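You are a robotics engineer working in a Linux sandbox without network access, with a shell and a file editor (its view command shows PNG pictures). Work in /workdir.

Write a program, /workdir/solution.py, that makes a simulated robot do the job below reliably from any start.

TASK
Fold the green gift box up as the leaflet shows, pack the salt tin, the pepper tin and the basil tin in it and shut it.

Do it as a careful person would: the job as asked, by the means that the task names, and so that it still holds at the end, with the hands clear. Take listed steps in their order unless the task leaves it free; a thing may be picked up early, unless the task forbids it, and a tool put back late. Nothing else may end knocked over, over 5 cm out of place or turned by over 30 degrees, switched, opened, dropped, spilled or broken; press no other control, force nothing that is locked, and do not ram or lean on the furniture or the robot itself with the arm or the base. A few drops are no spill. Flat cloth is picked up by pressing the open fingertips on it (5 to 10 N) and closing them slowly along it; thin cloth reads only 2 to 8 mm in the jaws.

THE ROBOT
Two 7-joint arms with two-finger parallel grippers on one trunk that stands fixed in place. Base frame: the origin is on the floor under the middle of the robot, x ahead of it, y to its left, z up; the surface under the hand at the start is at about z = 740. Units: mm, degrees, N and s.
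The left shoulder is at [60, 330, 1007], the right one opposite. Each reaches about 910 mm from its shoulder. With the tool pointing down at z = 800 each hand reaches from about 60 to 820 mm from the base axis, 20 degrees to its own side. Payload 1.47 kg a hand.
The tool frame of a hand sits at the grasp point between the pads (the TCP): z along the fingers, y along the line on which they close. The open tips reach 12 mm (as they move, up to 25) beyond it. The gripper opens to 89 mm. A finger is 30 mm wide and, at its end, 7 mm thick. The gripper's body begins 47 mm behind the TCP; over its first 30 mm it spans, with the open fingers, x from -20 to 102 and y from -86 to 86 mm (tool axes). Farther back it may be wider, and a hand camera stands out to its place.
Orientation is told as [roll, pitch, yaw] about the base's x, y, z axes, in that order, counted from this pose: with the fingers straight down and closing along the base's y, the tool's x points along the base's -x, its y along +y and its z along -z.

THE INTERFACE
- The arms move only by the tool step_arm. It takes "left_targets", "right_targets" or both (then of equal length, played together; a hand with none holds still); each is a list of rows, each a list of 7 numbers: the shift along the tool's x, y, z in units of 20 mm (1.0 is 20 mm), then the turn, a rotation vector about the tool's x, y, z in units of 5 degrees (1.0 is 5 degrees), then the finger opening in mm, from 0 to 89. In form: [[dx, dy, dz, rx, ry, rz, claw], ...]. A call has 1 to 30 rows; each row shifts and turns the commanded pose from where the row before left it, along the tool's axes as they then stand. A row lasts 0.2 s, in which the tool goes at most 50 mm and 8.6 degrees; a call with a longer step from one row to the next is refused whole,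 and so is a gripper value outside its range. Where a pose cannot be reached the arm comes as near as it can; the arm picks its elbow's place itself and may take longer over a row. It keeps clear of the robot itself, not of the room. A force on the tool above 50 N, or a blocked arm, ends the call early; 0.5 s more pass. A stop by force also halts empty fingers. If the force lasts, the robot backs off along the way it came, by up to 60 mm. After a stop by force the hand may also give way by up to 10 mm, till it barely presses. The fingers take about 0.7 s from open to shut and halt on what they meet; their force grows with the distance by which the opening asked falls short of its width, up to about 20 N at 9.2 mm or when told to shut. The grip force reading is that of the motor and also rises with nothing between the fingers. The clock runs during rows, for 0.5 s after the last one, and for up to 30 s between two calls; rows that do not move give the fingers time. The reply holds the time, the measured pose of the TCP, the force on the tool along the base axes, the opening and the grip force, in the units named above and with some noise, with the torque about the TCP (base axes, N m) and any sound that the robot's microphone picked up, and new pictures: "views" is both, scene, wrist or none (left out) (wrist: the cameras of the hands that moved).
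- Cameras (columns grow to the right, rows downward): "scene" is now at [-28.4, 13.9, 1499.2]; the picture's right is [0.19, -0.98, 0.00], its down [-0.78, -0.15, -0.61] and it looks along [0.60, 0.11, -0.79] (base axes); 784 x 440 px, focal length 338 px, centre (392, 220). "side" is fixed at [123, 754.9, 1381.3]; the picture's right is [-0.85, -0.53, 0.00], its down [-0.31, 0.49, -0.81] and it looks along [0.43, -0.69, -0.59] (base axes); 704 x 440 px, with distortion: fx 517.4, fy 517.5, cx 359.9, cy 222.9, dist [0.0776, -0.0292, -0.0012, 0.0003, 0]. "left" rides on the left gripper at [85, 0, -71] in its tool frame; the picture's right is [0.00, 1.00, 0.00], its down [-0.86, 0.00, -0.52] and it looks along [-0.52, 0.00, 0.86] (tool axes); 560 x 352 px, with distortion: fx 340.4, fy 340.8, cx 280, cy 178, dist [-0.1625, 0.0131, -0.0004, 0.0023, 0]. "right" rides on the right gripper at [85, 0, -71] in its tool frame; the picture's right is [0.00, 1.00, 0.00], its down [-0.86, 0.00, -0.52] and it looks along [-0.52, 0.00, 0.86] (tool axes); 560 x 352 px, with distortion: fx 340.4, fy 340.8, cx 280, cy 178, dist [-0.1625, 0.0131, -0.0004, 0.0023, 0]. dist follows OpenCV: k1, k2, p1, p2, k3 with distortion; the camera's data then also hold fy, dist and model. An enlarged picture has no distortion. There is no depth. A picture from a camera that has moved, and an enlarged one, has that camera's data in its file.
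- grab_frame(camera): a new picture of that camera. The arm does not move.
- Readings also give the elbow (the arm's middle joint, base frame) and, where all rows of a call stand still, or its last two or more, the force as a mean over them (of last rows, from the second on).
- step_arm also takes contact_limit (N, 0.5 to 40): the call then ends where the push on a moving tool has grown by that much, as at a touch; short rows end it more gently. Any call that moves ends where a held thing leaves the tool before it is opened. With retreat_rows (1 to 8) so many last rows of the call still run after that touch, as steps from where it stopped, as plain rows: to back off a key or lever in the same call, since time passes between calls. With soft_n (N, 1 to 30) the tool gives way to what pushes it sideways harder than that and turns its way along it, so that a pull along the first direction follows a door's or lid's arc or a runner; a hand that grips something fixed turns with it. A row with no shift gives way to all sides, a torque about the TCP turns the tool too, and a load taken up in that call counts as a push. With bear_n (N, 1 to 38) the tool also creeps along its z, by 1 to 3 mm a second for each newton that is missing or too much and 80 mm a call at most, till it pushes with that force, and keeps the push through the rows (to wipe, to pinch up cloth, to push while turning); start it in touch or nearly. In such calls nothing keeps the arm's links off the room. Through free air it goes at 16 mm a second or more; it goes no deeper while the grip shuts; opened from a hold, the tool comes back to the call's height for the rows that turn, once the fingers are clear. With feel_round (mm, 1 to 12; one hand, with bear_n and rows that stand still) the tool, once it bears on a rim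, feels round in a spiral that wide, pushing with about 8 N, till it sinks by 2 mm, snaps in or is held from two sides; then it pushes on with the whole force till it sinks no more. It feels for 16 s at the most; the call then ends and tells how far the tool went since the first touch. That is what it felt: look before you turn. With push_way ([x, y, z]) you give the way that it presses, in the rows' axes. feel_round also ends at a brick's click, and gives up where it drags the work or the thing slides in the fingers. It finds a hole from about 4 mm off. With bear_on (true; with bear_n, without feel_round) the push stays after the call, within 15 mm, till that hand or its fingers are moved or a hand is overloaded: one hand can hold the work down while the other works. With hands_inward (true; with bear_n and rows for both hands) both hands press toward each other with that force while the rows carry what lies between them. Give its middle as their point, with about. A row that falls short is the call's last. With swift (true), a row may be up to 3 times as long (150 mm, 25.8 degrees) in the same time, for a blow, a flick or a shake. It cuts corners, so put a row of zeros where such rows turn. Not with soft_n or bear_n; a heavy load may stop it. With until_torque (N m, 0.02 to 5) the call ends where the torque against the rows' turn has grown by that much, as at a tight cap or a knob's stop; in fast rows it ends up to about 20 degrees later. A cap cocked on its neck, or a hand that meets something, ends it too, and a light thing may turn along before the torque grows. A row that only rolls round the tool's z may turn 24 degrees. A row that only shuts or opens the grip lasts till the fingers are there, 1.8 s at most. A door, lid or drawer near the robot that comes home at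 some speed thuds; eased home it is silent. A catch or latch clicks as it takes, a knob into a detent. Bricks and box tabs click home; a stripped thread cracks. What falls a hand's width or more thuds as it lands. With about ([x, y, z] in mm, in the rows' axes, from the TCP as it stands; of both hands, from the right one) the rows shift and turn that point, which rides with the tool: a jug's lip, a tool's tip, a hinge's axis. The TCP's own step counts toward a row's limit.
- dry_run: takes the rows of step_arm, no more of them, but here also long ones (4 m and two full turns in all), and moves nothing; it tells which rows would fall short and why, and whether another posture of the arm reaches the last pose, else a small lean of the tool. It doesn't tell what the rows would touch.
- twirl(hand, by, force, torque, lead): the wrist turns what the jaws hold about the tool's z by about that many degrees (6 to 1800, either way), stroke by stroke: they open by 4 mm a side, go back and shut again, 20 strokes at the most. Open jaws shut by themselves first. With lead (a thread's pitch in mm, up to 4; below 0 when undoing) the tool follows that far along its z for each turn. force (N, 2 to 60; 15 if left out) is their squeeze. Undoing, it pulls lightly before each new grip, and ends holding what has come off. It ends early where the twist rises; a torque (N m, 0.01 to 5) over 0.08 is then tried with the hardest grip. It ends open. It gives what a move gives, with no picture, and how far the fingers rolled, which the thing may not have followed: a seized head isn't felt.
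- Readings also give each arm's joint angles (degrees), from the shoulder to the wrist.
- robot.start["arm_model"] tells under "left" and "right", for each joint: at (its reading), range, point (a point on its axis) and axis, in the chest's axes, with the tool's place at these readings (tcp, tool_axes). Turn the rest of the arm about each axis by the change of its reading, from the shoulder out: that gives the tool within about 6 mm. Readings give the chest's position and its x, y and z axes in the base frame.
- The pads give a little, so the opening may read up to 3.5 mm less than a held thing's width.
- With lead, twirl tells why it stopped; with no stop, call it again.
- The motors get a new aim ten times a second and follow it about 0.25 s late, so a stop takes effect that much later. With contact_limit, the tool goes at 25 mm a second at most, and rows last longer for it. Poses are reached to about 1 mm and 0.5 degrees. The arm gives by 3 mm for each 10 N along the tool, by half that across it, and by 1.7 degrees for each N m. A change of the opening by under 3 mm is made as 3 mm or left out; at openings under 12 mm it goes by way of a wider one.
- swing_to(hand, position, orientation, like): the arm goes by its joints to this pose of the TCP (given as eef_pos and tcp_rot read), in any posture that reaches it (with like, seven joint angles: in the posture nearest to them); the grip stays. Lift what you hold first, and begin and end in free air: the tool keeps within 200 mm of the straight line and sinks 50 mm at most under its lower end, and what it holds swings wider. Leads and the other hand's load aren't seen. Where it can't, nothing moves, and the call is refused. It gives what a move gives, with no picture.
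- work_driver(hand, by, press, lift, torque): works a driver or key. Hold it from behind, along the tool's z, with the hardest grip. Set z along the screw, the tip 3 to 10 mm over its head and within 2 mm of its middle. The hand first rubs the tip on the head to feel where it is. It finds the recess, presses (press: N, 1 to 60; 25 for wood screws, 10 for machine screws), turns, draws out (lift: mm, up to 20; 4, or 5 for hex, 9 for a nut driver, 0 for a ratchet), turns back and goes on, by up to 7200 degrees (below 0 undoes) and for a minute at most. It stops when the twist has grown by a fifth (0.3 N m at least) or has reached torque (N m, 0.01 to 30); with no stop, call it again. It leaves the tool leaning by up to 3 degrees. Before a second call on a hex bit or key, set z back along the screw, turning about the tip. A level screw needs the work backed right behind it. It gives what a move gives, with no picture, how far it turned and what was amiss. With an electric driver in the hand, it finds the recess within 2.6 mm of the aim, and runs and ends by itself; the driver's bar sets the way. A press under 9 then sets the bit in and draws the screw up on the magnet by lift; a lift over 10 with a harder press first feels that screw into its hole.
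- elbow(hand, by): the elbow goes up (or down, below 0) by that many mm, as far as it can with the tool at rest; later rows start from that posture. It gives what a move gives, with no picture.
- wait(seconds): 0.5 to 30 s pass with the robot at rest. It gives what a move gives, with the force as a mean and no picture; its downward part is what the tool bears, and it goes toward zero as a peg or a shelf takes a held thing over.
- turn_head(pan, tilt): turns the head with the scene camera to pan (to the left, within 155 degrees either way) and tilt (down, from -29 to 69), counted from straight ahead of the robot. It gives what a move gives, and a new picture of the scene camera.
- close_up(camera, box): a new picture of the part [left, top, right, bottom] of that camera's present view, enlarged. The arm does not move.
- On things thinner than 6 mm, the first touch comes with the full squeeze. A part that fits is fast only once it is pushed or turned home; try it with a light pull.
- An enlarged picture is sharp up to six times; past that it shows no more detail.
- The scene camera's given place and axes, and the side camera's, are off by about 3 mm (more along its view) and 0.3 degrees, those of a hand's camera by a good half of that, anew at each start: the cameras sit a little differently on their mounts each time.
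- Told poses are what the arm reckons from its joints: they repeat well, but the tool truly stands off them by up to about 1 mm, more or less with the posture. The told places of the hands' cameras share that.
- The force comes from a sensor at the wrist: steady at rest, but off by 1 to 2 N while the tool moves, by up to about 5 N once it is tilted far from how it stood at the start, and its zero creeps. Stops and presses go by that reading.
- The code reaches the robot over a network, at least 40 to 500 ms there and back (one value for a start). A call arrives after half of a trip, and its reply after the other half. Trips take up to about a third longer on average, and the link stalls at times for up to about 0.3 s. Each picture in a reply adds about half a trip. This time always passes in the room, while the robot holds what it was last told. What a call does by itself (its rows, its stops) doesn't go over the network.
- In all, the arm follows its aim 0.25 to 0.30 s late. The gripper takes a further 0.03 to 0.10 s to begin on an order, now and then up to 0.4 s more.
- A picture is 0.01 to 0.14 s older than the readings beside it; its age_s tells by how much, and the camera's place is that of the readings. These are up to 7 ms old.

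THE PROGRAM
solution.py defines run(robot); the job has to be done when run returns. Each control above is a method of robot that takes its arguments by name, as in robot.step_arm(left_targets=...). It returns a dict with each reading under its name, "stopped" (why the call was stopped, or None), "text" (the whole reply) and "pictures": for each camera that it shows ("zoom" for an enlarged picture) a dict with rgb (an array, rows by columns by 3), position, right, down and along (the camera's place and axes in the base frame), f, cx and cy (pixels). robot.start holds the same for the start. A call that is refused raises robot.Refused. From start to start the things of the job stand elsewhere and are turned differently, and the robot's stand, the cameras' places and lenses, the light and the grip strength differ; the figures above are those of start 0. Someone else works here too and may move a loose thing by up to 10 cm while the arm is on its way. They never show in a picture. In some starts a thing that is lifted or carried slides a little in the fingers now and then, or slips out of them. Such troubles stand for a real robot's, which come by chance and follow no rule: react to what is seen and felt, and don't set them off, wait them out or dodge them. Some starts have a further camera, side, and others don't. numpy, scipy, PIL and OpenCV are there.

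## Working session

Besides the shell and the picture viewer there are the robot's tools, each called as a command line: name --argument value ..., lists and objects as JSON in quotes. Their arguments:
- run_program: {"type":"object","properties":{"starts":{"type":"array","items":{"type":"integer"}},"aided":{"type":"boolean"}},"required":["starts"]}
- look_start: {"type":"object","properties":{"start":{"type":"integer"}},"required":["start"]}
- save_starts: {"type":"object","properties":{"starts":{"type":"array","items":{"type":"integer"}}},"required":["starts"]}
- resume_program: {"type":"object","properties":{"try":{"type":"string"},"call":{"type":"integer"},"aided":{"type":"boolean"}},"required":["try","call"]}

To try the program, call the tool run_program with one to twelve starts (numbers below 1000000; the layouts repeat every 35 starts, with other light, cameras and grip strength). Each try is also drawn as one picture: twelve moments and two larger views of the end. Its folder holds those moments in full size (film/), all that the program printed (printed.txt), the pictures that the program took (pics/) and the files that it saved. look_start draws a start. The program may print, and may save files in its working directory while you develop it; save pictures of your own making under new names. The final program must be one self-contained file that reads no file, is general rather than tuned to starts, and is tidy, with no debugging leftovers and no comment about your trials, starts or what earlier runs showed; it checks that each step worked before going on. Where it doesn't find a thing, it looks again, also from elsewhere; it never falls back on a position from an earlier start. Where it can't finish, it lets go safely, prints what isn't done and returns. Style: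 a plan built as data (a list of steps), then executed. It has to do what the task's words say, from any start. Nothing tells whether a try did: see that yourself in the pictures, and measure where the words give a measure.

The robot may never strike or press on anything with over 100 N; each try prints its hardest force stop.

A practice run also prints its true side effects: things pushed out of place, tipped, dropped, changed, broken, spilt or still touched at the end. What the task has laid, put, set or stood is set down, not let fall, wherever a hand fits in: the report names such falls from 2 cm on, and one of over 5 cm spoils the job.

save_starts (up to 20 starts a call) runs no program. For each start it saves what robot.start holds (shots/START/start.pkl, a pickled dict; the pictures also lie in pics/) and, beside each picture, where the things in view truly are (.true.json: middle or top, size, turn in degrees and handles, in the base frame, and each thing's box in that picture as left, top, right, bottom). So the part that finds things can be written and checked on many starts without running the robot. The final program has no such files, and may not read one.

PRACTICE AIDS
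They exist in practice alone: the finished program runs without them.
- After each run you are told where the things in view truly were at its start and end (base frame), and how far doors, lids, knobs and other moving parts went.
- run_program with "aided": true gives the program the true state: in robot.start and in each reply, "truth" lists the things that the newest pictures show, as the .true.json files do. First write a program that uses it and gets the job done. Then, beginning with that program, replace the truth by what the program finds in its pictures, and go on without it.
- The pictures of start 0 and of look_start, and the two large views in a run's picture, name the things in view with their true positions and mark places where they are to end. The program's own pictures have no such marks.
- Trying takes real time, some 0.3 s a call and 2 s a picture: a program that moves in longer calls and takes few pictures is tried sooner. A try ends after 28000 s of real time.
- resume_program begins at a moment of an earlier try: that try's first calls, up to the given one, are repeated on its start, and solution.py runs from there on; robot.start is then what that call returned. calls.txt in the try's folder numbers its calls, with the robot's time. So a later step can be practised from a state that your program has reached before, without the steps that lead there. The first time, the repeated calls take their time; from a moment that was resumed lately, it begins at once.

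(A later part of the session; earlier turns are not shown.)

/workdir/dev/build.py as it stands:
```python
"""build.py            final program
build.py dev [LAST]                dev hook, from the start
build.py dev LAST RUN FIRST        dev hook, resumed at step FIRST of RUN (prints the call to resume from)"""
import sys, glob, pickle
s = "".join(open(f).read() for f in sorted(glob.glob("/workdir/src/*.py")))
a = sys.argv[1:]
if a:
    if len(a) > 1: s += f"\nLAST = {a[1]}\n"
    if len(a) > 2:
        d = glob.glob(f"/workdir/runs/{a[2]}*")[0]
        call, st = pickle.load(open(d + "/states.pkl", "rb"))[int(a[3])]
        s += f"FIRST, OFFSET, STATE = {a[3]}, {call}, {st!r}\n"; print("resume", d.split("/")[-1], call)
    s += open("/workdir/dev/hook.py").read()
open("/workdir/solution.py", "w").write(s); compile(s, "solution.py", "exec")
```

```bash
cd /workdir; cat src/b_sight.py src/g_lid.py
```

```text
# ---------------------------------------------------------------- sight

def ramp(values, low, high):
    return np.clip((values - low) / (high - low), 0, 1)


def level_grid(xs, ys, z):
    return np.stack(np.meshgrid(xs, ys, [z], indexing="ij"), -1)[:, :, 0]


class View:
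    """A picture with its camera, its colours balanced so that the table is white."""

    def __init__(self, picture, shift=(0, 0, 0), turn=np.eye(3)):
        self.position = np.array(picture["position"], float) + shift
        self.axes = turn @ np.c_[picture["right"], picture["down"], picture["along"]]
        self.focal = vec(picture["f"], picture.get("fy", picture["f"]))
        self.centre = vec(picture["cx"], picture["cy"])
        self.bend = picture.get("dist", (0, 0))[:2]
        rgb = cv2.GaussianBlur(picture["rgb"].astype(np.float32), (0, 0), 0.8) + 4
        pixels = rgb[::4, ::4].reshape(-1, 3)
        low, high = np.percentile(pixels[:, 2], (70, 90))
        pixels = pixels[(pixels[:, 2] >= low) & (pixels[:, 2] <= high)]
        self.rgb = rgb / np.median(pixels, 0)
        self.size = rgb.shape[1::-1]

    def project(self, points):
        local = (points - self.position) @ self.axes
        flat = local[..., :2] / np.maximum(local[..., 2:], 1)
        r2 = np.minimum((flat ** 2).sum(-1, keepdims=True), 2)
        return flat * (1 + self.bend[0] * r2 + self.bend[1] * r2 ** 2) * self.focal + self.centre

    def sample(self, image, points):
        return cv2.remap(image, (self.project(points) - 0.5).astype(np.float32), None, cv2.INTER_LINEAR)

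    def from_above(self, image, xs, ys, z=TABLE_Z):
        """The image laid on a level plane: rows follow xs and columns ys."""
        return self.sample(image, level_grid(xs, ys, z))

    def polygon(self, points):
        return np.round((self.project(points) - 0.5) * 16).astype(np.int32)

    def green(self):
        r, g, b = cv2.split(self.rgb)
        return ramp(1 - r / g, 0.07, 0.22) * ramp(b / g, 0.2, 0.35) * (1 - ramp(b / g, 0.97, 1.05))

    def brown(self):
        r, g, b = cv2.split(self.rgb)
        return ramp(1 - b / r, 0.12, 0.28) * ramp(r / g, 0.9, 1.05)

    def dark(self):
        return 1 - ramp(self.rgb.max(2), 0.2, 0.35)

    def tin_colour(self, tin):
        r, g, b = cv2.split(self.rgb)
        if tin == "salt":
            return ramp(b / np.maximum(r / 1.1, g), 1.12, 1.35) * ramp(b / r, 1.15, 1.4) * ramp(b, 0.15, 0.25)
        if tin == "pepper":
            return ramp(r / np.maximum(g, b), 1.2, 1.6) * ramp(b / g, 0.68, 0.85) * ramp(r, 0.1, 0.18)
        return ramp(g / b, 1.35, 1.8) * ramp(r / g, 0.95, 1.05) * ramp(g, 0.12, 0.2)


def climb(score, values, moves, rounds, passes=4):
    """Coordinate search. A move is a direction in the values; a round is (step, reach in steps)."""
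    values = np.array(values, float)
    best = score(values)
    for step, reach in rounds:
        for _ in range(passes):
            before = best
            for move in moves:
                start = values
                for k in (*range(-reach, 0), *range(1, reach + 1)):
                    tried = start + move * step * k
                    result = score(tried)
                    if result > best:
                        best, values = result, tried
            if best == before:
                break
    return values, best


class BoxMatch:
    """Scores a drawing of the box against the green faces and brown cut edges in a picture."""

    def __init__(self, view, ignored=()):
        self.view = view
        green, brown, dark = view.green(), view.brown(), view.dark()
        self.green = green
        face = np.maximum(2 * green - 1, np.maximum(brown, dark) - 1).astype(np.float32)
        for outline in ignored:
            cv2.fillPoly(face, [view.polygon(outline)], 0, shift=4)
        self.face = cv2.GaussianBlur(face, (0, 0), 1.5)
        self.edge = (self.face + 6 * cv2.GaussianBlur(brown, (0, 0), 1.5) - 0.5).astype(np.float32)

    def draw(self, place, angles):
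        view, canvas, layers = self.view, np.zeros(self.green.shape, np.uint8), []
        for name, (turn, shift) in panel_frames(place, angles).items():
            corners = PANELS[name].outline @ turn.T + shift
            depth = np.inf if name == "floor" else norm(corners.mean(0) - view.position)
            layers.append((depth, name, corners, turn[:, 2]))
        for _, name, corners, normal in sorted(layers, key=lambda layer: -layer[0]):
            sight = view.position - corners
            half = normal * np.copysign(CARD / 2, sight[0] @ normal)
            near, far = view.polygon(np.array([corners + half, corners - half]))
            facing = (np.cross(np.roll(corners, -1, 0) - corners, normal) * sight).sum(1) > 0
            cv2.fillPoly(canvas, [near], 1, shift=4)
            for i in np.flatnonzero(facing):
                j = (i + 1) % len(near)
                cv2.fillConvexPoly(canvas, np.array([near[i], near[j], far[j], far[i]]),
                                   2 if CUT[name][i] else 1, shift=4)
        return canvas

    def score(self, place, angles):
        canvas = self.draw(place, angles)
        return float(np.vdot(self.face, canvas == 1) + np.vdot(self.edge, canvas == 2))

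    def agreement(self, place, angles):
        """How much greener the picture is just inside the drawing's outline than just outside it."""
        body = (self.draw(place, angles) > 0).astype(np.uint8)
        size = np.sqrt(body.sum())
        depth = (cv2.distanceTransform(body, cv2.DIST_L2, 3) - cv2.distanceTransform(1 - body, cv2.DIST_L2, 3))
        inside, outside = ((sign * depth > 0.015 * size) & (sign * depth < 0.06 * size) for sign in (1, -1))
        if size < 40 or not outside.any():
            return 0.0
        return float(self.green[inside].mean() - self.green[outside].mean())


def fit_box(match, place, angles, free):
    """Refines the box's place, and the angles named in free within their (low, high) limits."""
    names = list(free)
    low, high = np.array([free[name] for name in names]).reshape(-1, 2).T

    def score(values):
        if (values[3:] < low).any() or (values[3:] > high).any():
            return -np.inf
        return match.score(Place(*values[:3]), {**angles, **dict(zip(names, values[3:]))})

    unit = np.eye(3 + len(names))
    slides, folds = [unit[0], unit[1], unit[2] * 0.5], list(unit[3:] * 1.5)
    chained = [folds[i] - folds[names.index(PANELS[name].parent)] for i, name in enumerate(names)
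               if PANELS[name].parent in names and PANELS[name].axis[0]]
    sways = [unit[0] + folds[names.index("lid")] / 2] if "lid" in names else []
    values = [*place, *np.clip([angles[name] for name in names], low, high)]
    values, _ = climb(score, values, slides, ((4, 3), (1.5, 2)))
    values, _ = climb(score, values, folds + chained, ((2, 60),), passes=2)
    values, _ = climb(score, values, sways, ((2, 6),), passes=1)
    values, _ = climb(score, values, slides + folds + chained + sways, ((1.5, 3), (0.6, 2), (0.25, 1)))
    return Place(*values[:3]), {**angles, **dict(zip(names, values[3:]))}


def search_box(view, table, angles):
    """Finds the box's outline anywhere on the table, at any yaw."""
    xs, ys = np.arange(-150, 1250, 5.0), np.arange(-900, 900, 5.0)
    seen = view.from_above(2 * view.green() - 1, xs, ys).astype(np.float32)
    seen[xs > table.front + 600] = 0
    best, middle = (-np.inf, None), vec(table.front + 200, 0, TABLE_Z)
    for yaw in range(-180, 180, 4):
        pattern = np.zeros((141, 141), np.float32)
        for name, (turn, shift) in panel_frames(Place(*middle[:2], yaw), angles).items():
            rays = PANELS[name].outline @ turn.T + shift - view.position
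            shadow = view.position + rays * (TABLE_Z - view.position[2]) / rays[:, 2:] - middle
            cv2.fillPoly(pattern, [np.round(shadow[:, 1::-1] / 5 + 70).astype(np.int32)], 1)
        _, score, _, (column, row) = cv2.minMaxLoc(cv2.matchTemplate(seen, pattern, cv2.TM_CCORR))
        if score > best[0]:
            best = score, Place(xs[row + 70], ys[column + 70], yaw)
    return best[1]


class Table(namedtuple("Table", "front left right")):
    """The table's edges, and the places on it where the box is worked on."""

    @property
    def area(self):
        """The middle of the part that the hands reach, and how far that goes along u and v."""
        return Place(self.front + 255, (self.left + self.right) / 2, 0), ((self.left - self.right) / 2 + 10, 265)

    @property
    def work(self):
        return Place(490, (self.left + self.right) / 4, 0)

    @property
    def flat(self):
        """Where the flat lid stays well short of the leaflet."""
        return self.work._replace(x=min(self.work.x, self.front + 150))

    @property
    def edge(self):
        """Where the front wall juts out, so that a finger gets under it."""
        return self.work._replace(x=self.front + 81)


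def find_table(view):
    """The front and side edges of the white table, which stands square to the robot."""
    xs, ys = np.arange(200, 700, 1.0), np.arange(-620, 620, 2.0)
    blue = np.log(view.from_above(view.rgb[..., 2].copy(), xs, ys) + 0.02)
    blue = np.ma.masked_where(view.from_above(view.green(), xs, ys) > 0.3, blue)
    along = np.ma.median(blue[:, abs(ys) < 270], 1).filled(0)
    rise = int(np.argmax((along[16:] - along[:-16])[:280])) + 8
    top = np.median(along[rise + 25:rise + 45])
    front = xs[rise + 25 - np.argmax(along[rise + 25::-1] < top - 0.1)]
    across = np.ma.median(blue[(xs > front + 15) & (xs < front + 200)], 0).filled(0)
    fall, middles = across[:-8] - across[8:], ys[4:-4]
    left = middles[np.argmax(np.where(middles > 200, fall, -9))]
    right = middles[np.argmin(np.where(middles < -200, fall, 9))]
    return Table(front, left, right)


def find_drawings(view, table):
    """The outlines of the leaflet's green drawings, where the head sees them on the table's plane."""
    xs, ys = table.front + np.arange(450, 900, 2.0), np.arange(-450, 450, 2.0)
    green = cv2.dilate(np.uint8(view.from_above(view.green(), xs, ys) > 0.3), np.ones((3, 3)))
    contours, _ = cv2.findContours(green, cv2.RETR_EXTERNAL, cv2.CHAIN_APPROX_SIMPLE)
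    return [np.array([(xs[row], ys[column], TABLE_Z) for column, row in contour[:, 0]]) for contour in contours]


def spot_tin(view, tin, middle, reach, floor=0.0):
    """The middle of the strongest patch of a tin's colour within reach (u, v) of a place, or None."""
    grid = level_grid(*[np.arange(-half - 50, half + 50, 2.0) for half in reach], floor + TIN_SIZE[2] / 2)
    seen = view.sample(view.tin_colour(tin), middle.points(grid)) * (abs(grid[..., :2]) <= reach).all(-1)
    weight = cv2.GaussianBlur(seen, (0, 0), 12)
    _, patches = cv2.connectedComponents(np.uint8(weight > weight.max() / 2))
    x, y, _ = middle.points(grid[patches == patches.flat[weight.argmax()]].mean(0))
    return Place(x, y, 0) if weight.max() > 0.02 else None


def fit_tin(view, tin, near, floor=0.0):
    """The place of a tin that lies flat near a spot, found by its coloured rim and sides, or None."""
    colour = view.tin_colour(tin).astype(np.float32)
    evidence = colour - np.float32(0.25) * (view.rgb.min(2) > 0.45)
    corners, label = TIN_CORNERS + Z * floor, TIN_CORNERS[[1, 3, 7, 5]] * (0.8, 0.88, 1) + Z * floor

    def drawing(values):
        place, canvas = Place(*values), np.zeros(colour.shape, np.uint8)
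        cv2.fillConvexPoly(canvas, cv2.convexHull(view.polygon(place.points(corners))), 1, shift=4)
        cv2.fillConvexPoly(canvas, view.polygon(place.points(label)), 2, shift=4)
        return canvas

    def score(values):
        canvas = drawing(values)
        return float(np.vdot(evidence, canvas == 1) + 0.3 * np.vdot(colour, canvas == 2))

    def on_top(image, reach):
        offsets = np.arange(-reach, reach + 1.0)
        return view.from_above(image, near.x + offsets, near.y + offsets, TABLE_Z + floor + TIN_SIZE[2])

    def slid(yaw):
        pattern = on_top(np.float32(drawing((near.x, near.y, yaw)) == 1), 65)
        _, best, _, (column, row) = cv2.minMaxLoc(cv2.matchTemplate(on_top(evidence, 100), pattern, cv2.TM_CCORR))
        return best, (near.x + row - 35, near.y + column - 35, yaw)

    values, _ = climb(score, max(map(slid, range(0, 180, 5)))[1], np.diag([1, 1, 2.0]), ((1.5, 2), (0.5, 2)))
    whole = drawing(values)
    shown = whole * (view.green() < 0.5)
    if (shown > 0).sum() > 0.4 * (whole > 0).sum() and colour[shown == 1].mean() > 0.3:
        return Place(*values)
    return None


# ---------------------------------------------------------------- the lid's flaps

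LID_HINGE = vec(0, 52.5, 64)


def lid_axes(angle):
    """Along the lid and its inward normal, at an angle that is 0 upright and 90 shut."""
    return vec(0, -sin(angle), cos(angle)), vec(0, -cos(angle), -sin(angle))


def tuck_grip(side, lid, tuck, out):
    """The grip on the tuck flap from its free edge, the fingertips out mm from its crease."""
    along, flap = lid_axes(lid)[0], lid_axes(lid + tuck)[0]
    return side.pose(LID_HINGE + X * 25 + along * 105 + flap * out, side.tool(-flap - X * tan(22), -X))


def fold_wing(job, hand):
    """Sweeps a wing inward with level fingers while the other hand holds the lid by its top."""
    arms, holder, lid = job.arms, OTHER[hand], job.angles["lid"]
    centre_box(job)
    side = job.side(hand)
    along, inward = lid_axes(lid)

    def pose_at(angle):
        flap, facing = X * cos(angle) + inward * sin(angle), inward * cos(angle) - X * sin(angle)
        tip = LID_HINGE + X * 77 + along * 60 + flap * 38 - facing * CARD / 2
        return side.pose(tip, side.tool(-X, along), facing=facing)

    arms.take(holder, tuck_grip(job.side(holder), lid, 0, -6), 50, 82, 0)
    arms.approach(hand, pose_at(-22).moved(side.way(50, 0, 0)), 230)
    arms.bend(hand, pose_at, -22, job.top_angle(f"{hand} wing", 149, 90), 70)
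    arms.shift(hand, side.way(70, 0, 0))
    arms.rest(hand)
    arms.release(holder, 40, 82)


def fold_tuck(job, hand):
    arms, holder = job.arms, OTHER[hand]
    centre_box(job)
    side, other, lid, start = job.side(hand), job.side(holder), job.angles["lid"], job.angles["tuck"]
    top = min(job.top_angle("tuck", 118, 62), 130)

    def pose_at(angle):
        return tuck_grip(side, np.interp(angle, (max(start, 30), top), (lid, 93 - top)), angle, 20)

    arms.hold_down(holder, other.pose((85.5, -10, 65.6), other.lean(20, 35), facing=-Z), 18, 160)
    arms.take(hand, pose_at(start), 50, 55, 250)
    arms.bend(hand, pose_at, start, top, 65, dwell=3)
    arms.release(hand, 40, 55)
    job.angles["tuck"] = 60
    arms.rest(hand)
    arms.shift(holder, Z * 25, step=6)


# ---------------------------------------------------------------- packing

PITCH = 12


def packing_pose(side, tip, gap, yaw=0):
    """The hand as it holds a tin over or in the box, pitched away from the lid."""
    return side.pose(tip, turn_about(Z, yaw) @ side.lean(0, 0, -PITCH), 40).opened(gap)


def pack_tin(job, tin, slot):
    """Sets a tin down in the box at u = slot; the hand has room only near the middle."""
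    arms = job.arms
    centre_box(job)
    job.find_tins([name for name in TINS if name not in job.packed])
    hand = nearer_hand(job.tins[tin])
    grip = tin_grip(hand, job.tins[tin], PITCH)
    if cramped(job, tin) or not arms.reaches(hand, grip.backed(100), grip):
        park_tin(job, tin, job.place.points([(u, v, 0) for u in span(-235, 235, 25) for v in span(-250, 300, 25)]))
    pick_tin(job, hand, tin, PITCH)
    side, u = job.side(hand), SIGN[hand] * slot

    def way_in(gap):
        """From the hand's own side, past the wing, over the wall and down."""
        return [packing_pose(side, tip, gap)
                for tip in ((BESIDE_BOX, 15, 84), (210, -17, 84), (52, -17, 84), (u, -10, 80), (u, -1, 54))]

    outward = BESIDE_BOX - SIGN[hand] * job.place.local(job.tins[tin].origin)[0]
    arms.move(hand, arms.aim[hand].moved(side.way(max(outward, 0), 0, 0)), way_in(28)[0])
    arms.check_hold(hand, ONE_TIN)
    arms.move(hand, *way_in(28)[1:], step=25)
    set_down(arms, hand, packing_pose(side, (u, 2, 9), 28), 44)
    arms.move(hand, *way_in(44)[::-1], step=25)


def look_inside(job, tins):
    """Looks straight down into the open box, and notes the tins that lie in it as (u, v, yaw)."""
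    job.look()
    job.arms.move(RIGHT, Pose(job.place.points((36, -10, 245)), job.side(RIGHT).lean(90, 31), 89))
    view = job.hand_view(RIGHT)
    job.arms.rest(RIGHT)
    for tin in tins:
        rough = spot_tin(view, tin, job.place, (86, 58), CARD)
        if rough:
            flat = fit_tin(view, tin, rough, CARD) or rough
            top = flat.points(level_grid(span(-18, 18, 2), span(-33, 33, 2), CARD + TIN_SIZE[2]))
            on_edge = view.sample(view.green(), top).mean() > 0.25
            u, v, _ = job.place.local((rough if on_edge else flat).origin)
            job.packed[tin] = u, v, wrap(flat.yaw - job.place.yaw, 180)


def tin_packed(job, tin, _):
    look_inside(job, [*job.packed, tin])
    return tin in job.packed


def lies_at(job, tin, slot, slant):
    u, v, yaw = job.packed[tin]
    return abs(u - slot) < 6 and v > -7 and abs(yaw) < slant


def slide_tin(job, tin, slot, slant):
    """Drags a packed tin to u = slot.

    One that has fallen in at more than that slant, or leans on the front wall, goes to the
    middle first, where it is gripped and set down square.
    """
    if lies_at(job, tin, slot, slant):
        return
    centre_box(job)
    u, v, yaw = job.packed[tin]
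    askew = abs(yaw) >= slant or v < -22
    way = vec(slot / 8 if askew else slot, 3, 0) - (u, v, 0)
    hand = RIGHT if u + way[0] / 2 > 0 else LEFT
    arms, side, u = job.arms, job.side(hand), SIGN[hand] * u
    if askew and abs(u) < 14:
        lower_onto(arms, hand, packing_pose(side, (u, np.clip(v, -8, 6), 7), 58, np.clip(yaw, -25, 25)))
        arms.move(hand, *[arms.aim[hand].moved(Z * 2).opened(gap) for gap in (58, 50, 42, 28, 28)])
        arms.shift(hand, Z * 10, step=5)
        set_down(arms, hand, packing_pose(side, (SIGN[hand] * slot / 4, 6, 9), 28), 44)
        arms.move(hand, arms.aim[hand].backed(90))
    else:
        top = (u - np.clip(u / 5, 0, 10), np.clip(-16, v - 24, v), CARD + TIN_SIZE[2])
        drag_tin(arms, hand, side.pose(top, side.lean(0, -8, -20), facing=-Z), job.place.axes @ way)


def tin_slid(job, tin, slot, slant):
    look_inside(job, list(job.packed))
    return lies_at(job, tin, slot, slant)


# ---------------------------------------------------------------- shutting

def lid_fingers(side, lid, radius, lean=0, gap=89):
    """One finger on the lid's back, radius from its crease, and the other toward the robot."""
    along, inward = lid_axes(lid)
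    tip = LID_HINGE - X * 20 + along * radius + inward * 0.5 - vec(0, cos(lean), sin(lean)) * gap / 2
    return side.pose(tip, side.lean(90, 0, -lean), gap)


def lid_pinch(side, lid, tuck):
    """The fingers squeezing the lid and its tuck flap toward each other like a V."""
    (along, inward), (flap, under) = lid_axes(lid), lid_axes(lid + tuck)
    across = along * (105 - 72) + flap * 40 - (under + inward) * 0.5
    return lid_fingers(side, lid, 72, np.degrees(np.arctan2(-across[2], -across[1])), norm(across))


def shut_lid(job, hand):
    """Tips the lid forward, bends the tuck flap in behind the front wall, and presses the lid home.

    The other hand's fingertip keeps the box from sliding, first in front of it, then behind it.
    """
    arms, helper = job.arms, OTHER[hand]
    centre_box(job)
    side, other = job.side(hand), job.side(helper)
    front_stop = other.pose((62, -55.3, 54), other.lean(65, 62, -30), facing=Y)
    back_stop = other.pose((50, 54, 35), other.lean(115, 55, 35), facing=-Y)

    def off(stop, u, v):
        return stop.moved(other.way(u, v, u / 9))

    def tipping(lid):
        return lid_fingers(side, lid, np.interp(lid, (-30, 0, 50), (104, 94, 72)), np.interp(lid, (30, 55), (0, -12)))

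    start = min(job.angles["lid"] - 14, 40)
    arms.approach(helper, off(front_stop, 60, -25), 150)
    arms.move(helper, off(front_stop, 0, -25), front_stop, step=12)
    arms.approach(hand, tipping(start), 250)
    arms.move(hand, *map(tipping, span(start, 55, 5)), step=12)
    arms.move(helper, off(front_stop, 0, -25), off(front_stop, 90, -35), off(back_stop, 90, 20), off(back_stop, 0, 20))
    arms.move(helper, back_stop, step=8)
    arms.move(hand, *[lid_fingers(side, 55 - 6 * t, 72, -12 - 6 * t, 89 - 23 * t) for t in np.linspace(0, 1, 9)])
    arms.move(hand, *[lid_pinch(side, 49, tuck) for tuck in (*span(61, 122, 7), 122)], step=12)
    arms.move(hand, *[lid_pinch(side, lid, min(122, 183 - lid)) for lid in (52, 55, 58, 61, 64, 67, 67)], step=12)
    arms.move(hand, *[lid_fingers(side, 67, 72, 36 * (1 - t), 42 + 28 * t) for t in np.linspace(0, 1, 10)])
    arms.move(hand, *[lid_fingers(side, lid, 76, gap=70) for lid in span(68, 91, 2)], step=12)
    arms.wait(3)
    arms.move(hand, *[lid_fingers(side, lid, 76, gap=70) for lid in (88, 84, 78, 70, 60)], step=12)
    job.angles.update({"lid": 90, "tuck": 90})
    arms.move(helper, off(back_stop, 0, 20), off(back_stop, 90, 20))


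def open_lid(job, hand):
    """Sweeps a half shut lid open with level fingers, from under its tuck flap or rubbing on its face."""
    arms, holder = job.arms, OTHER[hand]
    side, other = job.side(hand), job.side(holder)

    def pose_at(lid):
        along, inward = lid_axes(lid)
        tip = LID_HINGE + X * 61 + along * 99.5 + inward * 11
        return side.pose(tip, side.lean(0, 62, -15), facing=lid_axes(lid + 115)[1])

    if job.angles["lid"] > 0:
        arms.hold_down(holder, other.pose((87, -45, 65.6), other.lean(0, 55), facing=-Z), 22, 160)
        arms.approach(hand, pose_at(76).moved(side.way(60, -15, 0)), 120)
        arms.move(hand, pose_at(76).moved(side.way(0, -15, 0)), pose_at(76), step=8)
        arms.bend(hand, pose_at, 76, -42, -16, dwell=3)
        arms.shift(hand, side.way(70, 0, 10), step=10)
        job.angles.update(lid=-16, tuck=65)
        arms.rest(hand)
        arms.shift(holder, Z * 25, step=6)
```

```bash
cd /workdir; python3 dev/build.py; rm -rf /tmp/src_100; cp -r src /tmp/src_100; wc -l solution.py; grep -n "truth\|open(\|pickle\|DEV" solution.py; awk 'length>120' solution.py | head; python3 -m pyflakes solution.py 2>/dev/null
```

```text
1672 solution.py
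```

run_program --starts '[20,21,22,23,24,25,26,27,28,29,30,31]'

```text
start 20: the program ran to its end; ended at 1309 s after 579 calls; force stops 0; side effects: none; picture: runs/100_start20/film.png
truly, at the start (base frame, mm): green gift box middle [497.0, 79.0, 741.0], turned -116.0 degrees; salt tin middle [431.0, 365.0, 749.0], turned -143.0 degrees; green gift box inside top [500.0, 77.0, 743.0], turned -116.0 degrees; pepper tin middle [521.0, -264.0, 749.0], turned 69.0 degrees; basil tin middle [615.0, -201.0, 749.0], turned -142.0 degrees; green gift box right inner wall middle [414.0, -91.0, 741.0], turned to 0.0 degrees (shut 90.0, open 0.0); green gift box right wall top middle [429.0, -60.0, 741.0], turned to 0.0 degrees (shut 90.0, open 0.0); green gift box right outer wall middle [444.0, -29.0, 741.0], turned to -0.0 degrees (shut 90.0, open 0.0); green gift box right back ear middle [525.0, -55.0, 741.0], turned to 0.0 degrees (shut 90.0, open 0.0); green gift box left front ear middle [469.0, 214.0, 741.0], turned to -0.0 degrees (shut 90.0, open 0.0); green gift box front wall middle [420.0, 116.0, 741.0], turned to 0.0 degrees (shut 90.0, open 0.0); green gift box right front ear middle [374.0, 18.0, 741.0], turned to -0.0 degrees (shut 90.0, open 0.0); green gift box right lid wing middle [605.0, -85.0, 741.0], turned to 0.0 degrees (shut 90.0, open 0.0); green gift box left outer wall middle [549.0, 187.0, 741.0], turned to -0.0 degrees (shut 90.0, open 0.0); green gift box left wall top middle [564.0, 218.0, 741.0], turned to 0.0 degrees (shut 90.0, open 0.0); green gift box left inner wall middle [579.0, 249.0, 741.0], turned to 0.0 degrees (shut 90.0, open 0.0)
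truly, at the end (base frame, mm): green gift box middle [480.0, 17.0, 741.0], turned -91.0 degrees; salt tin middle [489.0, 61.0, 752.0], turned 178.0 degrees; green gift box inside top [484.0, 17.0, 743.0], turned -91.0 degrees; pepper tin middle [488.0, -23.0, 752.0], turned 180.0 degrees; basil tin middle [480.0, 18.0, 752.0], turned -1.0 degrees; green gift box left wall top middle [481.0, 102.0, 804.0], turned to 93.0 degrees (shut 90.0, open 0.0); green gift box left outer wall middle [481.0, 106.0, 773.0], turned to 89.6 degrees (shut 90.0, open 0.0); green gift box left front ear middle [451.0, 103.0, 772.0], turned to 89.5 degrees (shut 90.0, open 0.0); green gift box left lid wing middle [482.0, 94.0, 780.0], turned to 90.5 degrees (shut 90.0, open 0.0); green gift box left inner wall middle [481.0, 99.0, 773.0], turned to 86.4 degrees (shut 90.0, open 0.0); green gift box right wall top middle [478.0, -68.0, 805.0], turned to 90.0 degrees (shut 90.0, open 0.0); green gift box left back ear middle [511.0, 102.0, 771.0], turned to 89.5 degrees (shut 90.0, open 0.0); green gift box right outer wall middle [478.0, -71.0, 773.0], turned to 89.6 degrees (shut 90.0, open 0.0); green gift box right front ear middle [447.0, -67.0, 772.0], turned to 89.5 degrees (shut 90.0, open 0.0); green gift box right lid wing middle [479.0, -60.0, 780.0], turned to 89.0 degrees (shut 90.0, open 0.0); green gift box right inner wall middle [478.0, -64.0, 774.0], turned to 89.4 degrees (shut 90.0, open 0.0)
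truly, parts that move: green gift box right inner wall turns from 90 (shut) to 0 (open) degrees: 0 at the start, 0 to 123.6 on the way, 89.4 at the end; green gift box right wall top turns from 90 (shut) to 0 (open) degrees: 0 at the start, 0 to 90.9 on the way, 90 at the end; green gift box right outer wall turns from 90 (shut) to 0 (open) degrees: -0 at the start, -0 to 90.4 on the way, 89.6 at the end; green gift box right back ear turns from 90 (shut) to 0 (open) degrees: 0 at the start, -0.7 to 154.8 on the way, 89.5 at the end; green gift box left front ear turns from 90 (shut) to 0 (open) degrees: -0 at the start, -27.9 to 146.6 on the way, 89.5 at the end; green gift box front wall turns from 90 (shut) to 0 (open) degrees: 0 at the start, 0 to 147.1 on the way, 89.2 at the end; green gift box right front ear turns from 90 (shut) to 0 (open) degrees: -0 at the start, -27.9 to 145.4 on the way, 89.5 at the end; green gift box right lid wing turns from 90 (shut) to 0 (open) degrees: 0 at the start, -1.6 to 149.8 on the way, 89 at the end
Trouble in 'latch the right side': the right wall's tabs did not click
The box is folded, packed and shut.

start 21: the program ran to its end; ended at 1072 s after 561 calls; force stops 0; side effects: none; picture: runs/100_start21/film.png
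truly, at the start (base frame, mm): green gift box middle [472.0, 36.0, 741.0], turned -112.0 degrees; salt tin middle [401.0, 325.0, 749.0], turned -78.0 degrees; green gift box inside top [476.0, 34.0, 743.0], turned -112.0 degrees; pepper tin middle [450.0, -251.0, 749.0], turned -119.0 degrees; basil tin middle [365.0, -290.0, 749.0], turned -93.0 degrees; green gift box left front ear middle [435.0, 168.0, 741.0], turned to -0.0 degrees (shut 90.0, open 0.0); green gift box right inner wall middle [401.0, -140.0, 741.0], turned to 0.0 degrees (shut 90.0, open 0.0); green gift box right wall top middle [414.0, -108.0, 741.0], turned to 0.0 degrees (shut 90.0, open 0.0); green gift box left outer wall middle [517.0, 147.0, 741.0], turned to -0.0 degrees (shut 90.0, open 0.0); green gift box left wall top middle [531.0, 179.0, 741.0], turned to 0.0 degrees (shut 90.0, open 0.0); green gift box front wall middle [393.0, 68.0, 741.0], turned to 0.0 degrees (shut 90.0, open 0.0); green gift box right outer wall middle [427.0, -76.0, 741.0], turned to -0.0 degrees (shut 90.0, open 0.0); green gift box left inner wall middle [543.0, 211.0, 741.0], turned to 0.0 degrees (shut 90.0, open 0.0); green gift box right back ear middle [509.0, -97.0, 741.0], turned to 0.0 degrees (shut 90.0, open 0.0); green gift box left back ear middle [591.0, 105.0, 741.0], turned to 0.0 degrees (shut 90.0, open 0.0); green gift box right front ear middle [353.0, -34.0, 741.0], turned to -0.0 degrees (shut 90.0, open 0.0)
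truly, at the end (base frame, mm): green gift box middle [478.0, -2.0, 741.0], turned -91.0 degrees; salt tin middle [486.0, 42.0, 752.0], turned 178.0 degrees; green gift box inside top [482.0, -2.0, 743.0], turned -91.0 degrees; pepper tin middle [486.0, -42.0, 752.0], turned 0.0 degrees; basil tin middle [482.0, -1.0, 752.0], turned -1.0 degrees; green gift box right wall top middle [477.0, -87.0, 805.0], turned to 90.1 degrees (shut 90.0, open 0.0); green gift box left wall top middle [479.0, 84.0, 804.0], turned to 91.8 degrees (shut 90.0, open 0.0); green gift box right outer wall middle [477.0, -90.0, 773.0], turned to 89.6 degrees (shut 90.0, open 0.0); green gift box left outer wall middle [479.0, 87.0, 773.0], turned to 89.6 degrees (shut 90.0, open 0.0); green gift box left front ear middle [449.0, 84.0, 772.0], turned to 89.5 degrees (shut 90.0, open 0.0); green gift box right lid wing middle [478.0, -79.0, 779.0], turned to 90.2 degrees (shut 90.0, open 0.0); green gift box right inner wall middle [477.0, -83.0, 774.0], turned to 89.2 degrees (shut 90.0, open 0.0); green gift box left lid wing middle [480.0, 76.0, 779.0], turned to 89.3 degrees (shut 90.0, open 0.0); green gift box left inner wall middle [479.0, 80.0, 773.0], turned to 87.6 degrees (shut 90.0, open 0.0); green gift box left back ear middle [509.0, 83.0, 771.0], turned to 89.5 degrees (shut 90.0, open 0.0); green gift box lid middle [478.0, -2.0, 802.0], turned to 91.4 degrees (shut 90.0, open 0.0)
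truly, parts that move: green gift box left front ear turns from 90 (shut) to 0 (open) degrees: -0 at the start, -41.2 to 146.7 on the way, 89.5 at the end; green gift box right inner wall turns from 90 (shut) to 0 (open) degrees: 0 at the start, 0 to 117.2 on the way, 89.2 at the end; green gift box right wall top turns from 90 (shut) to 0 (open) degrees: 0 at the start, 0 to 91.3 on the way, 90.1 at the end; green gift box left outer wall turns from 90 (shut) to 0 (open) degrees: -0 at the start, -0 to 90.4 on the way, 89.6 at the end; green gift box left wall top turns from 90 (shut) to 0 (open) degrees: 0 at the start, 0 to 92.9 on the way, 91.8 at the end; green gift box front wall turns from 90 (shut) to 0 (open) degrees: 0 at the start, 0 to 150.2 on the way, 89.2 at the end; green gift box right outer wall turns from 90 (shut) to 0 (open) degrees: -0 at the start, -0 to 90.4 on the way, 89.6 at the end; green gift box left inner wall turns from 90 (shut) to 0 (open) degrees: 0 at the start, 0 to 113.2 on the way, 87.6 at the end
The box is folded, packed and shut.

start 22: the program ran to its end; ended at 225 s after 113 calls; force stops 0; side effects: none; picture: runs/100_start22/film.png
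truly, at the start (base frame, mm): green gift box middle [534.0, 22.0, 741.0], turned -95.0 degrees; salt tin middle [755.0, 361.0, 749.0], turned 77.0 degrees; green gift box inside top [538.0, 21.0, 743.0], turned -95.0 degrees; pepper tin middle [564.0, -348.0, 749.0], turned 16.0 degrees; basil tin middle [723.0, -255.0, 749.0], turned -84.0 degrees; green gift box left front ear middle [460.0, 137.0, 741.0], turned to -0.0 degrees (shut 90.0, open 0.0); green gift box left outer wall middle [545.0, 141.0, 741.0], turned to -0.0 degrees (shut 90.0, open 0.0); green gift box front wall middle [449.0, 29.0, 741.0], turned to -0.0 degrees (shut 90.0, open 0.0); green gift box left wall top middle [548.0, 176.0, 741.0], turned to 0.0 degrees (shut 90.0, open 0.0); green gift box left inner wall middle [551.0, 210.0, 741.0], turned to 0.0 degrees (shut 90.0, open 0.0); green gift box right inner wall middle [517.0, -167.0, 741.0], turned to 0.0 degrees (shut 90.0, open 0.0); green gift box right front ear middle [441.0, -79.0, 741.0], turned to -0.0 degrees (shut 90.0, open 0.0); green gift box right wall top middle [520.0, -133.0, 741.0], turned to 0.0 degrees (shut 90.0, open 0.0); green gift box right outer wall middle [524.0, -98.0, 741.0], turned to -0.0 degrees (shut 90.0, open 0.0); green gift box left back ear middle [627.0, 123.0, 741.0], turned to 0.0 degrees (shut 90.0, open 0.0); green gift box right back ear middle [608.0, -94.0, 741.0], turned to 0.0 degrees (shut 90.0, open 0.0)
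truly, at the end (base frame, mm): green gift box middle [505.0, 24.0, 742.0], turned -92.0 degrees; salt tin middle [755.0, 361.0, 749.0], turned 77.0 degrees; green gift box inside top [509.0, 24.0, 743.0], turned -92.0 degrees; pepper tin middle [564.0, -348.0, 749.0], turned 16.0 degrees; basil tin middle [723.0, -255.0, 749.0], turned -84.0 degrees; green gift box left inner wall middle [512.0, 213.0, 742.0], turned to 0.0 degrees (shut 90.0, open 0.0); green gift box left wall top middle [510.0, 179.0, 742.0], turned to 0.0 degrees (shut 90.0, open 0.0); green gift box right inner wall middle [499.0, -165.0, 742.0], turned to -0.0 degrees (shut 90.0, open 0.0); green gift box left front ear middle [425.0, 136.0, 742.0], turned to 0.6 degrees (shut 90.0, open 0.0); green gift box left outer wall middle [509.0, 144.0, 742.0], turned to -0.0 degrees (shut 90.0, open 0.0); green gift box right wall top middle [500.0, -131.0, 742.0], turned to 0.0 degrees (shut 90.0, open 0.0); green gift box right outer wall middle [501.0, -96.0, 742.0], turned to -0.0 degrees (shut 90.0, open 0.0); green gift box right front ear middle [417.0, -82.0, 741.0], turned to 0.0 degrees (shut 90.0, open 0.0); green gift box left back ear middle [593.0, 130.0, 742.0], turned to 0.0 degrees (shut 90.0, open 0.0); green gift box right back ear middle [585.0, -88.0, 742.0], turned to 0.0 degrees (shut 90.0, open 0.0); green gift box front wall middle [420.0, 27.0, 741.0], turned to -0.0 degrees (shut 90.0, open 0.0)
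truly, parts that move: green gift box left front ear turns from 90 (shut) to 0 (open) degrees: -0 at the start, -0 to 1.2 on the way, 0.6 at the end; green gift box left outer wall turns from 90 (shut) to 0 (open) degrees: -0 at the start, -0 to -0 on the way, -0 at the end; green gift box front wall turns from 90 (shut) to 0 (open) degrees: -0 at the start, -0 to -0 on the way, -0 at the end; green gift box left wall top turns from 90 (shut) to 0 (open) degrees: 0 at the start, 0 to 0 on the way, 0 at the end; green gift box left inner wall turns from 90 (shut) to 0 (open) degrees: 0 at the start, 0 to 0 on the way, 0 at the end; green gift box right inner wall turns from 90 (shut) to 0 (open) degrees: 0 at the start, 0 to 0 on the way, -0 at the end; green gift box right front ear turns from 90 (shut) to 0 (open) degrees: -0 at the start, -0 to -0 on the way, 0 at the end; green gift box right wall top turns from 90 (shut) to 0 (open) degrees: 0 at the start, 0 to 0 on the way, 0 at the end
Not done: pull the blank to the edge; fold the front wall up; fold the back wall up; fold the left ears in; fold the right ears in; fold the right side up; fold the left side up and latch it; open the lid wide; latch the right side; fold the lid's right wing; fold the lid's left wing; fold the tuck flap; pack the salt tin; slide the salt tin to -55 mm from the middle; pack the pepper tin; slide the pepper tin to 55 mm from the middle; pack the basil tin; slide the basil tin to 0 mm from the middle; slide the pepper tin to 41 mm from the middle; slide the salt tin to -41 mm from the middle; shut the lid

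start 23: the program ran to its end; ended at 1325 s after 623 calls; force stops 0; side effects: none; picture: runs/100_start23/film.png
truly, at the start (base frame, mm): green gift box middle [528.0, 122.0, 741.0], turned -80.0 degrees; salt tin middle [465.0, 384.0, 749.0], turned -82.0 degrees; green gift box inside top [532.0, 123.0, 743.0], turned -80.0 degrees; pepper tin middle [426.0, -200.0, 749.0], turned 65.0 degrees; basil tin middle [675.0, -173.0, 749.0], turned 37.0 degrees; green gift box left outer wall middle [507.0, 240.0, 741.0], turned to -0.0 degrees (shut 90.0, open 0.0); green gift box left wall top middle [501.0, 274.0, 741.0], turned to 0.0 degrees (shut 90.0, open 0.0); green gift box left front ear middle [426.0, 215.0, 741.0], turned to -0.0 degrees (shut 90.0, open 0.0); green gift box left inner wall middle [495.0, 308.0, 741.0], turned to 0.0 degrees (shut 90.0, open 0.0); green gift box left back ear middle [592.0, 244.0, 741.0], turned to 0.0 degrees (shut 90.0, open 0.0); green gift box right front ear middle [464.0, 0.0, 741.0], turned to -0.0 degrees (shut 90.0, open 0.0); green gift box right inner wall middle [561.0, -64.0, 741.0], turned to 0.0 degrees (shut 90.0, open 0.0); green gift box right wall top middle [555.0, -31.0, 741.0], turned to 0.0 degrees (shut 90.0, open 0.0); green gift box front wall middle [444.0, 107.0, 741.0], turned to 0.0 degrees (shut 90.0, open 0.0); green gift box right outer wall middle [549.0, 4.0, 741.0], turned to -0.0 degrees (shut 90.0, open 0.0); green gift box back wall middle [612.0, 137.0, 741.0], turned to -0.0 degrees (shut 90.0, open 0.0)
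truly, at the end (base frame, mm): green gift box middle [474.0, 46.0, 741.0], turned -92.0 degrees; salt tin middle [481.0, 88.0, 752.0], turned 177.0 degrees; green gift box inside top [478.0, 46.0, 743.0], turned -92.0 degrees; pepper tin middle [479.0, 3.0, 752.0], turned 180.0 degrees; basil tin middle [478.0, 46.0, 752.0], turned 179.0 degrees; green gift box left wall top middle [477.0, 132.0, 805.0], turned to 89.8 degrees (shut 90.0, open 0.0); green gift box left outer wall middle [477.0, 135.0, 773.0], turned to 89.6 degrees (shut 90.0, open 0.0); green gift box left front ear middle [447.0, 132.0, 772.0], turned to 89.5 degrees (shut 90.0, open 0.0); green gift box left lid wing middle [478.0, 123.0, 779.0], turned to 89.7 degrees (shut 90.0, open 0.0); green gift box left inner wall middle [477.0, 128.0, 774.0], turned to 89.5 degrees (shut 90.0, open 0.0); green gift box left back ear middle [507.0, 130.0, 771.0], turned to 89.5 degrees (shut 90.0, open 0.0); green gift box lid middle [475.0, 46.0, 802.0], turned to 91.3 degrees (shut 90.0, open 0.0); green gift box right wall top middle [472.0, -39.0, 805.0], turned to 89.7 degrees (shut 90.0, open 0.0); green gift box front wall middle [420.0, 48.0, 773.0], turned to 89.3 degrees (shut 90.0, open 0.0); green gift box tuck flap middle [423.0, 48.0, 772.0], turned to 88.3 degrees (shut 90.0, open 0.0); green gift box right outer wall middle [472.0, -42.0, 773.0], turned to 89.6 degrees (shut 90.0, open 0.0)
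truly, parts that move: green gift box left outer wall turns from 90 (shut) to 0 (open) degrees: -0 at the start, -0 to 90.4 on the way, 89.6 at the end; green gift box left wall top turns from 90 (shut) to 0 (open) degrees: 0 at the start, -0.1 to 92.7 on the way, 89.8 at the end; green gift box left front ear turns from 90 (shut) to 0 (open) degrees: -0 at the start, -24 to 148.4 on the way, 89.5 at the end; green gift box left inner wall turns from 90 (shut) to 0 (open) degrees: 0 at the start, -0.1 to 110.9 on the way, 89.5 at the end; green gift box left back ear turns from 90 (shut) to 0 (open) degrees: 0 at the start, -1.2 to 148.9 on the way, 89.5 at the end; green gift box right front ear turns from 90 (shut) to 0 (open) degrees: -0 at the start, -24 to 145.2 on the way, 89.5 at the end; green gift box right inner wall turns from 90 (shut) to 0 (open) degrees: 0 at the start, 0 to 118.4 on the way, 89.7 at the end; green gift box right wall top turns from 90 (shut) to 0 (open) degrees: 0 at the start, 0 to 91.3 on the way, 89.7 at the end
Trouble in 'pack the salt tin': the left hand has no proper hold
Trouble in 'pack the pepper tin': the right hand has no proper hold
The box is folded, packed and shut.

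start 24: the program ran to its end; ended at 1096 s after 581 calls; force stops 0; side effects: none; picture: runs/100_start24/film.png
truly, at the start (base frame, mm): green gift box middle [535.0, -22.0, 741.0], turned -42.0 degrees; salt tin middle [500.0, 304.0, 749.0], turned 4.0 degrees; green gift box inside top [537.0, -19.0, 743.0], turned -42.0 degrees; pepper tin middle [402.0, -178.0, 749.0], turned -86.0 degrees; basil tin middle [585.0, -271.0, 749.0], turned -33.0 degrees; green gift box left inner wall middle [393.0, 104.0, 741.0], turned to 0.0 degrees (shut 90.0, open 0.0); green gift box left wall top middle [419.0, 81.0, 741.0], turned to 0.0 degrees (shut 90.0, open 0.0); green gift box left back ear middle [509.0, 113.0, 741.0], turned to 0.0 degrees (shut 90.0, open 0.0); green gift box left outer wall middle [445.0, 58.0, 741.0], turned to -0.0 degrees (shut 90.0, open 0.0); green gift box right front ear middle [560.0, -157.0, 741.0], turned to -0.0 degrees (shut 90.0, open 0.0); green gift box left lid wing middle [572.0, 172.0, 741.0], turned to 0.0 degrees (shut 90.0, open 0.0); green gift box left front ear middle [397.0, -12.0, 741.0], turned to -0.0 degrees (shut 90.0, open 0.0); green gift box front wall middle [478.0, -85.0, 741.0], turned to 0.0 degrees (shut 90.0, open 0.0); green gift box back wall middle [591.0, 42.0, 741.0], turned to -0.0 degrees (shut 90.0, open 0.0); green gift box right wall top middle [651.0, -124.0, 741.0], turned to 0.0 degrees (shut 90.0, open 0.0); green gift box right outer wall middle [624.0, -101.0, 741.0], turned to -0.0 degrees (shut 90.0, open 0.0)
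truly, at the end (base frame, mm): green gift box middle [479.0, -3.0, 741.0], turned -91.0 degrees; salt tin middle [487.0, 40.0, 752.0], turned -2.0 degrees; green gift box inside top [483.0, -3.0, 743.0], turned -91.0 degrees; pepper tin middle [487.0, -46.0, 752.0], turned 0.0 degrees; green gift box right wall top middle [478.0, -89.0, 805.0], turned to 90.3 degrees (shut 90.0, open 0.0); green gift box left wall top middle [480.0, 82.0, 804.0], turned to 92.9 degrees (shut 90.0, open 0.0); green gift box right outer wall middle [478.0, -92.0, 773.0], turned to 89.6 degrees (shut 90.0, open 0.0); green gift box right front ear middle [447.0, -88.0, 772.0], turned to 89.5 degrees (shut 90.0, open 0.0); green gift box left outer wall middle [480.0, 85.0, 773.0], turned to 89.6 degrees (shut 90.0, open 0.0); green gift box right lid wing middle [479.0, -80.0, 779.0], turned to 90.2 degrees (shut 90.0, open 0.0); green gift box right inner wall middle [478.0, -85.0, 774.0], turned to 89.1 degrees (shut 90.0, open 0.0); green gift box left front ear middle [450.0, 82.0, 772.0], turned to 89.5 degrees (shut 90.0, open 0.0); green gift box right back ear middle [507.0, -89.0, 771.0], turned to 89.5 degrees (shut 90.0, open 0.0); green gift box left lid wing middle [481.0, 74.0, 779.0], turned to 89.0 degrees (shut 90.0, open 0.0); green gift box left inner wall middle [480.0, 78.0, 773.0], turned to 86.4 degrees (shut 90.0, open 0.0); green gift box left back ear middle [510.0, 81.0, 771.0], turned to 89.5 degrees (shut 90.0, open 0.0)
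truly, parts that move: green gift box left inner wall turns from 90 (shut) to 0 (open) degrees: 0 at the start, -0.1 to 117.3 on the way, 86.4 at the end; green gift box left wall top turns from 90 (shut) to 0 (open) degrees: 0 at the start, -0.1 to 94 on the way, 92.9 at the end; green gift box left back ear turns from 90 (shut) to 0 (open) degrees: 0 at the start, -0.8 to 146.1 on the way, 89.5 at the end; green gift box left outer wall turns from 90 (shut) to 0 (open) degrees: -0 at the start, -0 to 90.4 on the way, 89.6 at the end; green gift box right front ear turns from 90 (shut) to 0 (open) degrees: -0 at the start, -40.5 to 142.6 on the way, 89.5 at the end; green gift box left lid wing turns from 90 (shut) to 0 (open) degrees: 0 at the start, 0 to 147 on the way, 89 at the end; green gift box left front ear turns from 90 (shut) to 0 (open) degrees: -0 at the start, -40.5 to 148.5 on the way, 89.5 at the end; green gift box front wall turns from 90 (shut) to 0 (open) degrees: 0 at the start, 0 to 150 on the way, 89.3 at the end
The box is folded, packed and shut.

start 25: the program ran to its end; ended at 1306 s after 563 calls; force stops 0; side effects: none; picture: runs/100_start25/film.png
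truly, at the start (base frame, mm): green gift box middle [557.0, 23.0, 741.0], turned 65.0 degrees; salt tin middle [455.0, 337.0, 749.0], turned 89.0 degrees; green gift box inside top [553.0, 24.0, 743.0], turned 65.0 degrees; pepper tin middle [556.0, -241.0, 749.0], turned 144.0 degrees; basil tin middle [660.0, -246.0, 749.0], turned -29.0 degrees; green gift box right lid wing middle [445.0, 185.0, 741.0], turned to 0.0 degrees (shut 90.0, open 0.0); green gift box right back ear middle [526.0, 157.0, 741.0], turned to 0.0 degrees (shut 90.0, open 0.0); green gift box lid middle [403.0, 94.0, 741.0], turned to -0.0 degrees (shut 90.0, open 0.0); green gift box left inner wall middle [477.0, -149.0, 741.0], turned to 0.0 degrees (shut 90.0, open 0.0); green gift box back wall middle [479.0, 59.0, 741.0], turned to -0.0 degrees (shut 90.0, open 0.0); green gift box tuck flap middle [330.0, 128.0, 741.0], turned to -0.0 degrees (shut 90.0, open 0.0); green gift box left wall top middle [491.0, -118.0, 741.0], turned to 0.0 degrees (shut 90.0, open 0.0); green gift box right outer wall middle [607.0, 131.0, 741.0], turned to -0.0 degrees (shut 90.0, open 0.0); green gift box right wall top middle [622.0, 163.0, 741.0], turned to 0.0 degrees (shut 90.0, open 0.0); green gift box right inner wall middle [637.0, 194.0, 741.0], turned to 0.0 degrees (shut 90.0, open 0.0); green gift box left outer wall middle [506.0, -86.0, 741.0], turned to -0.0 degrees (shut 90.0, open 0.0)
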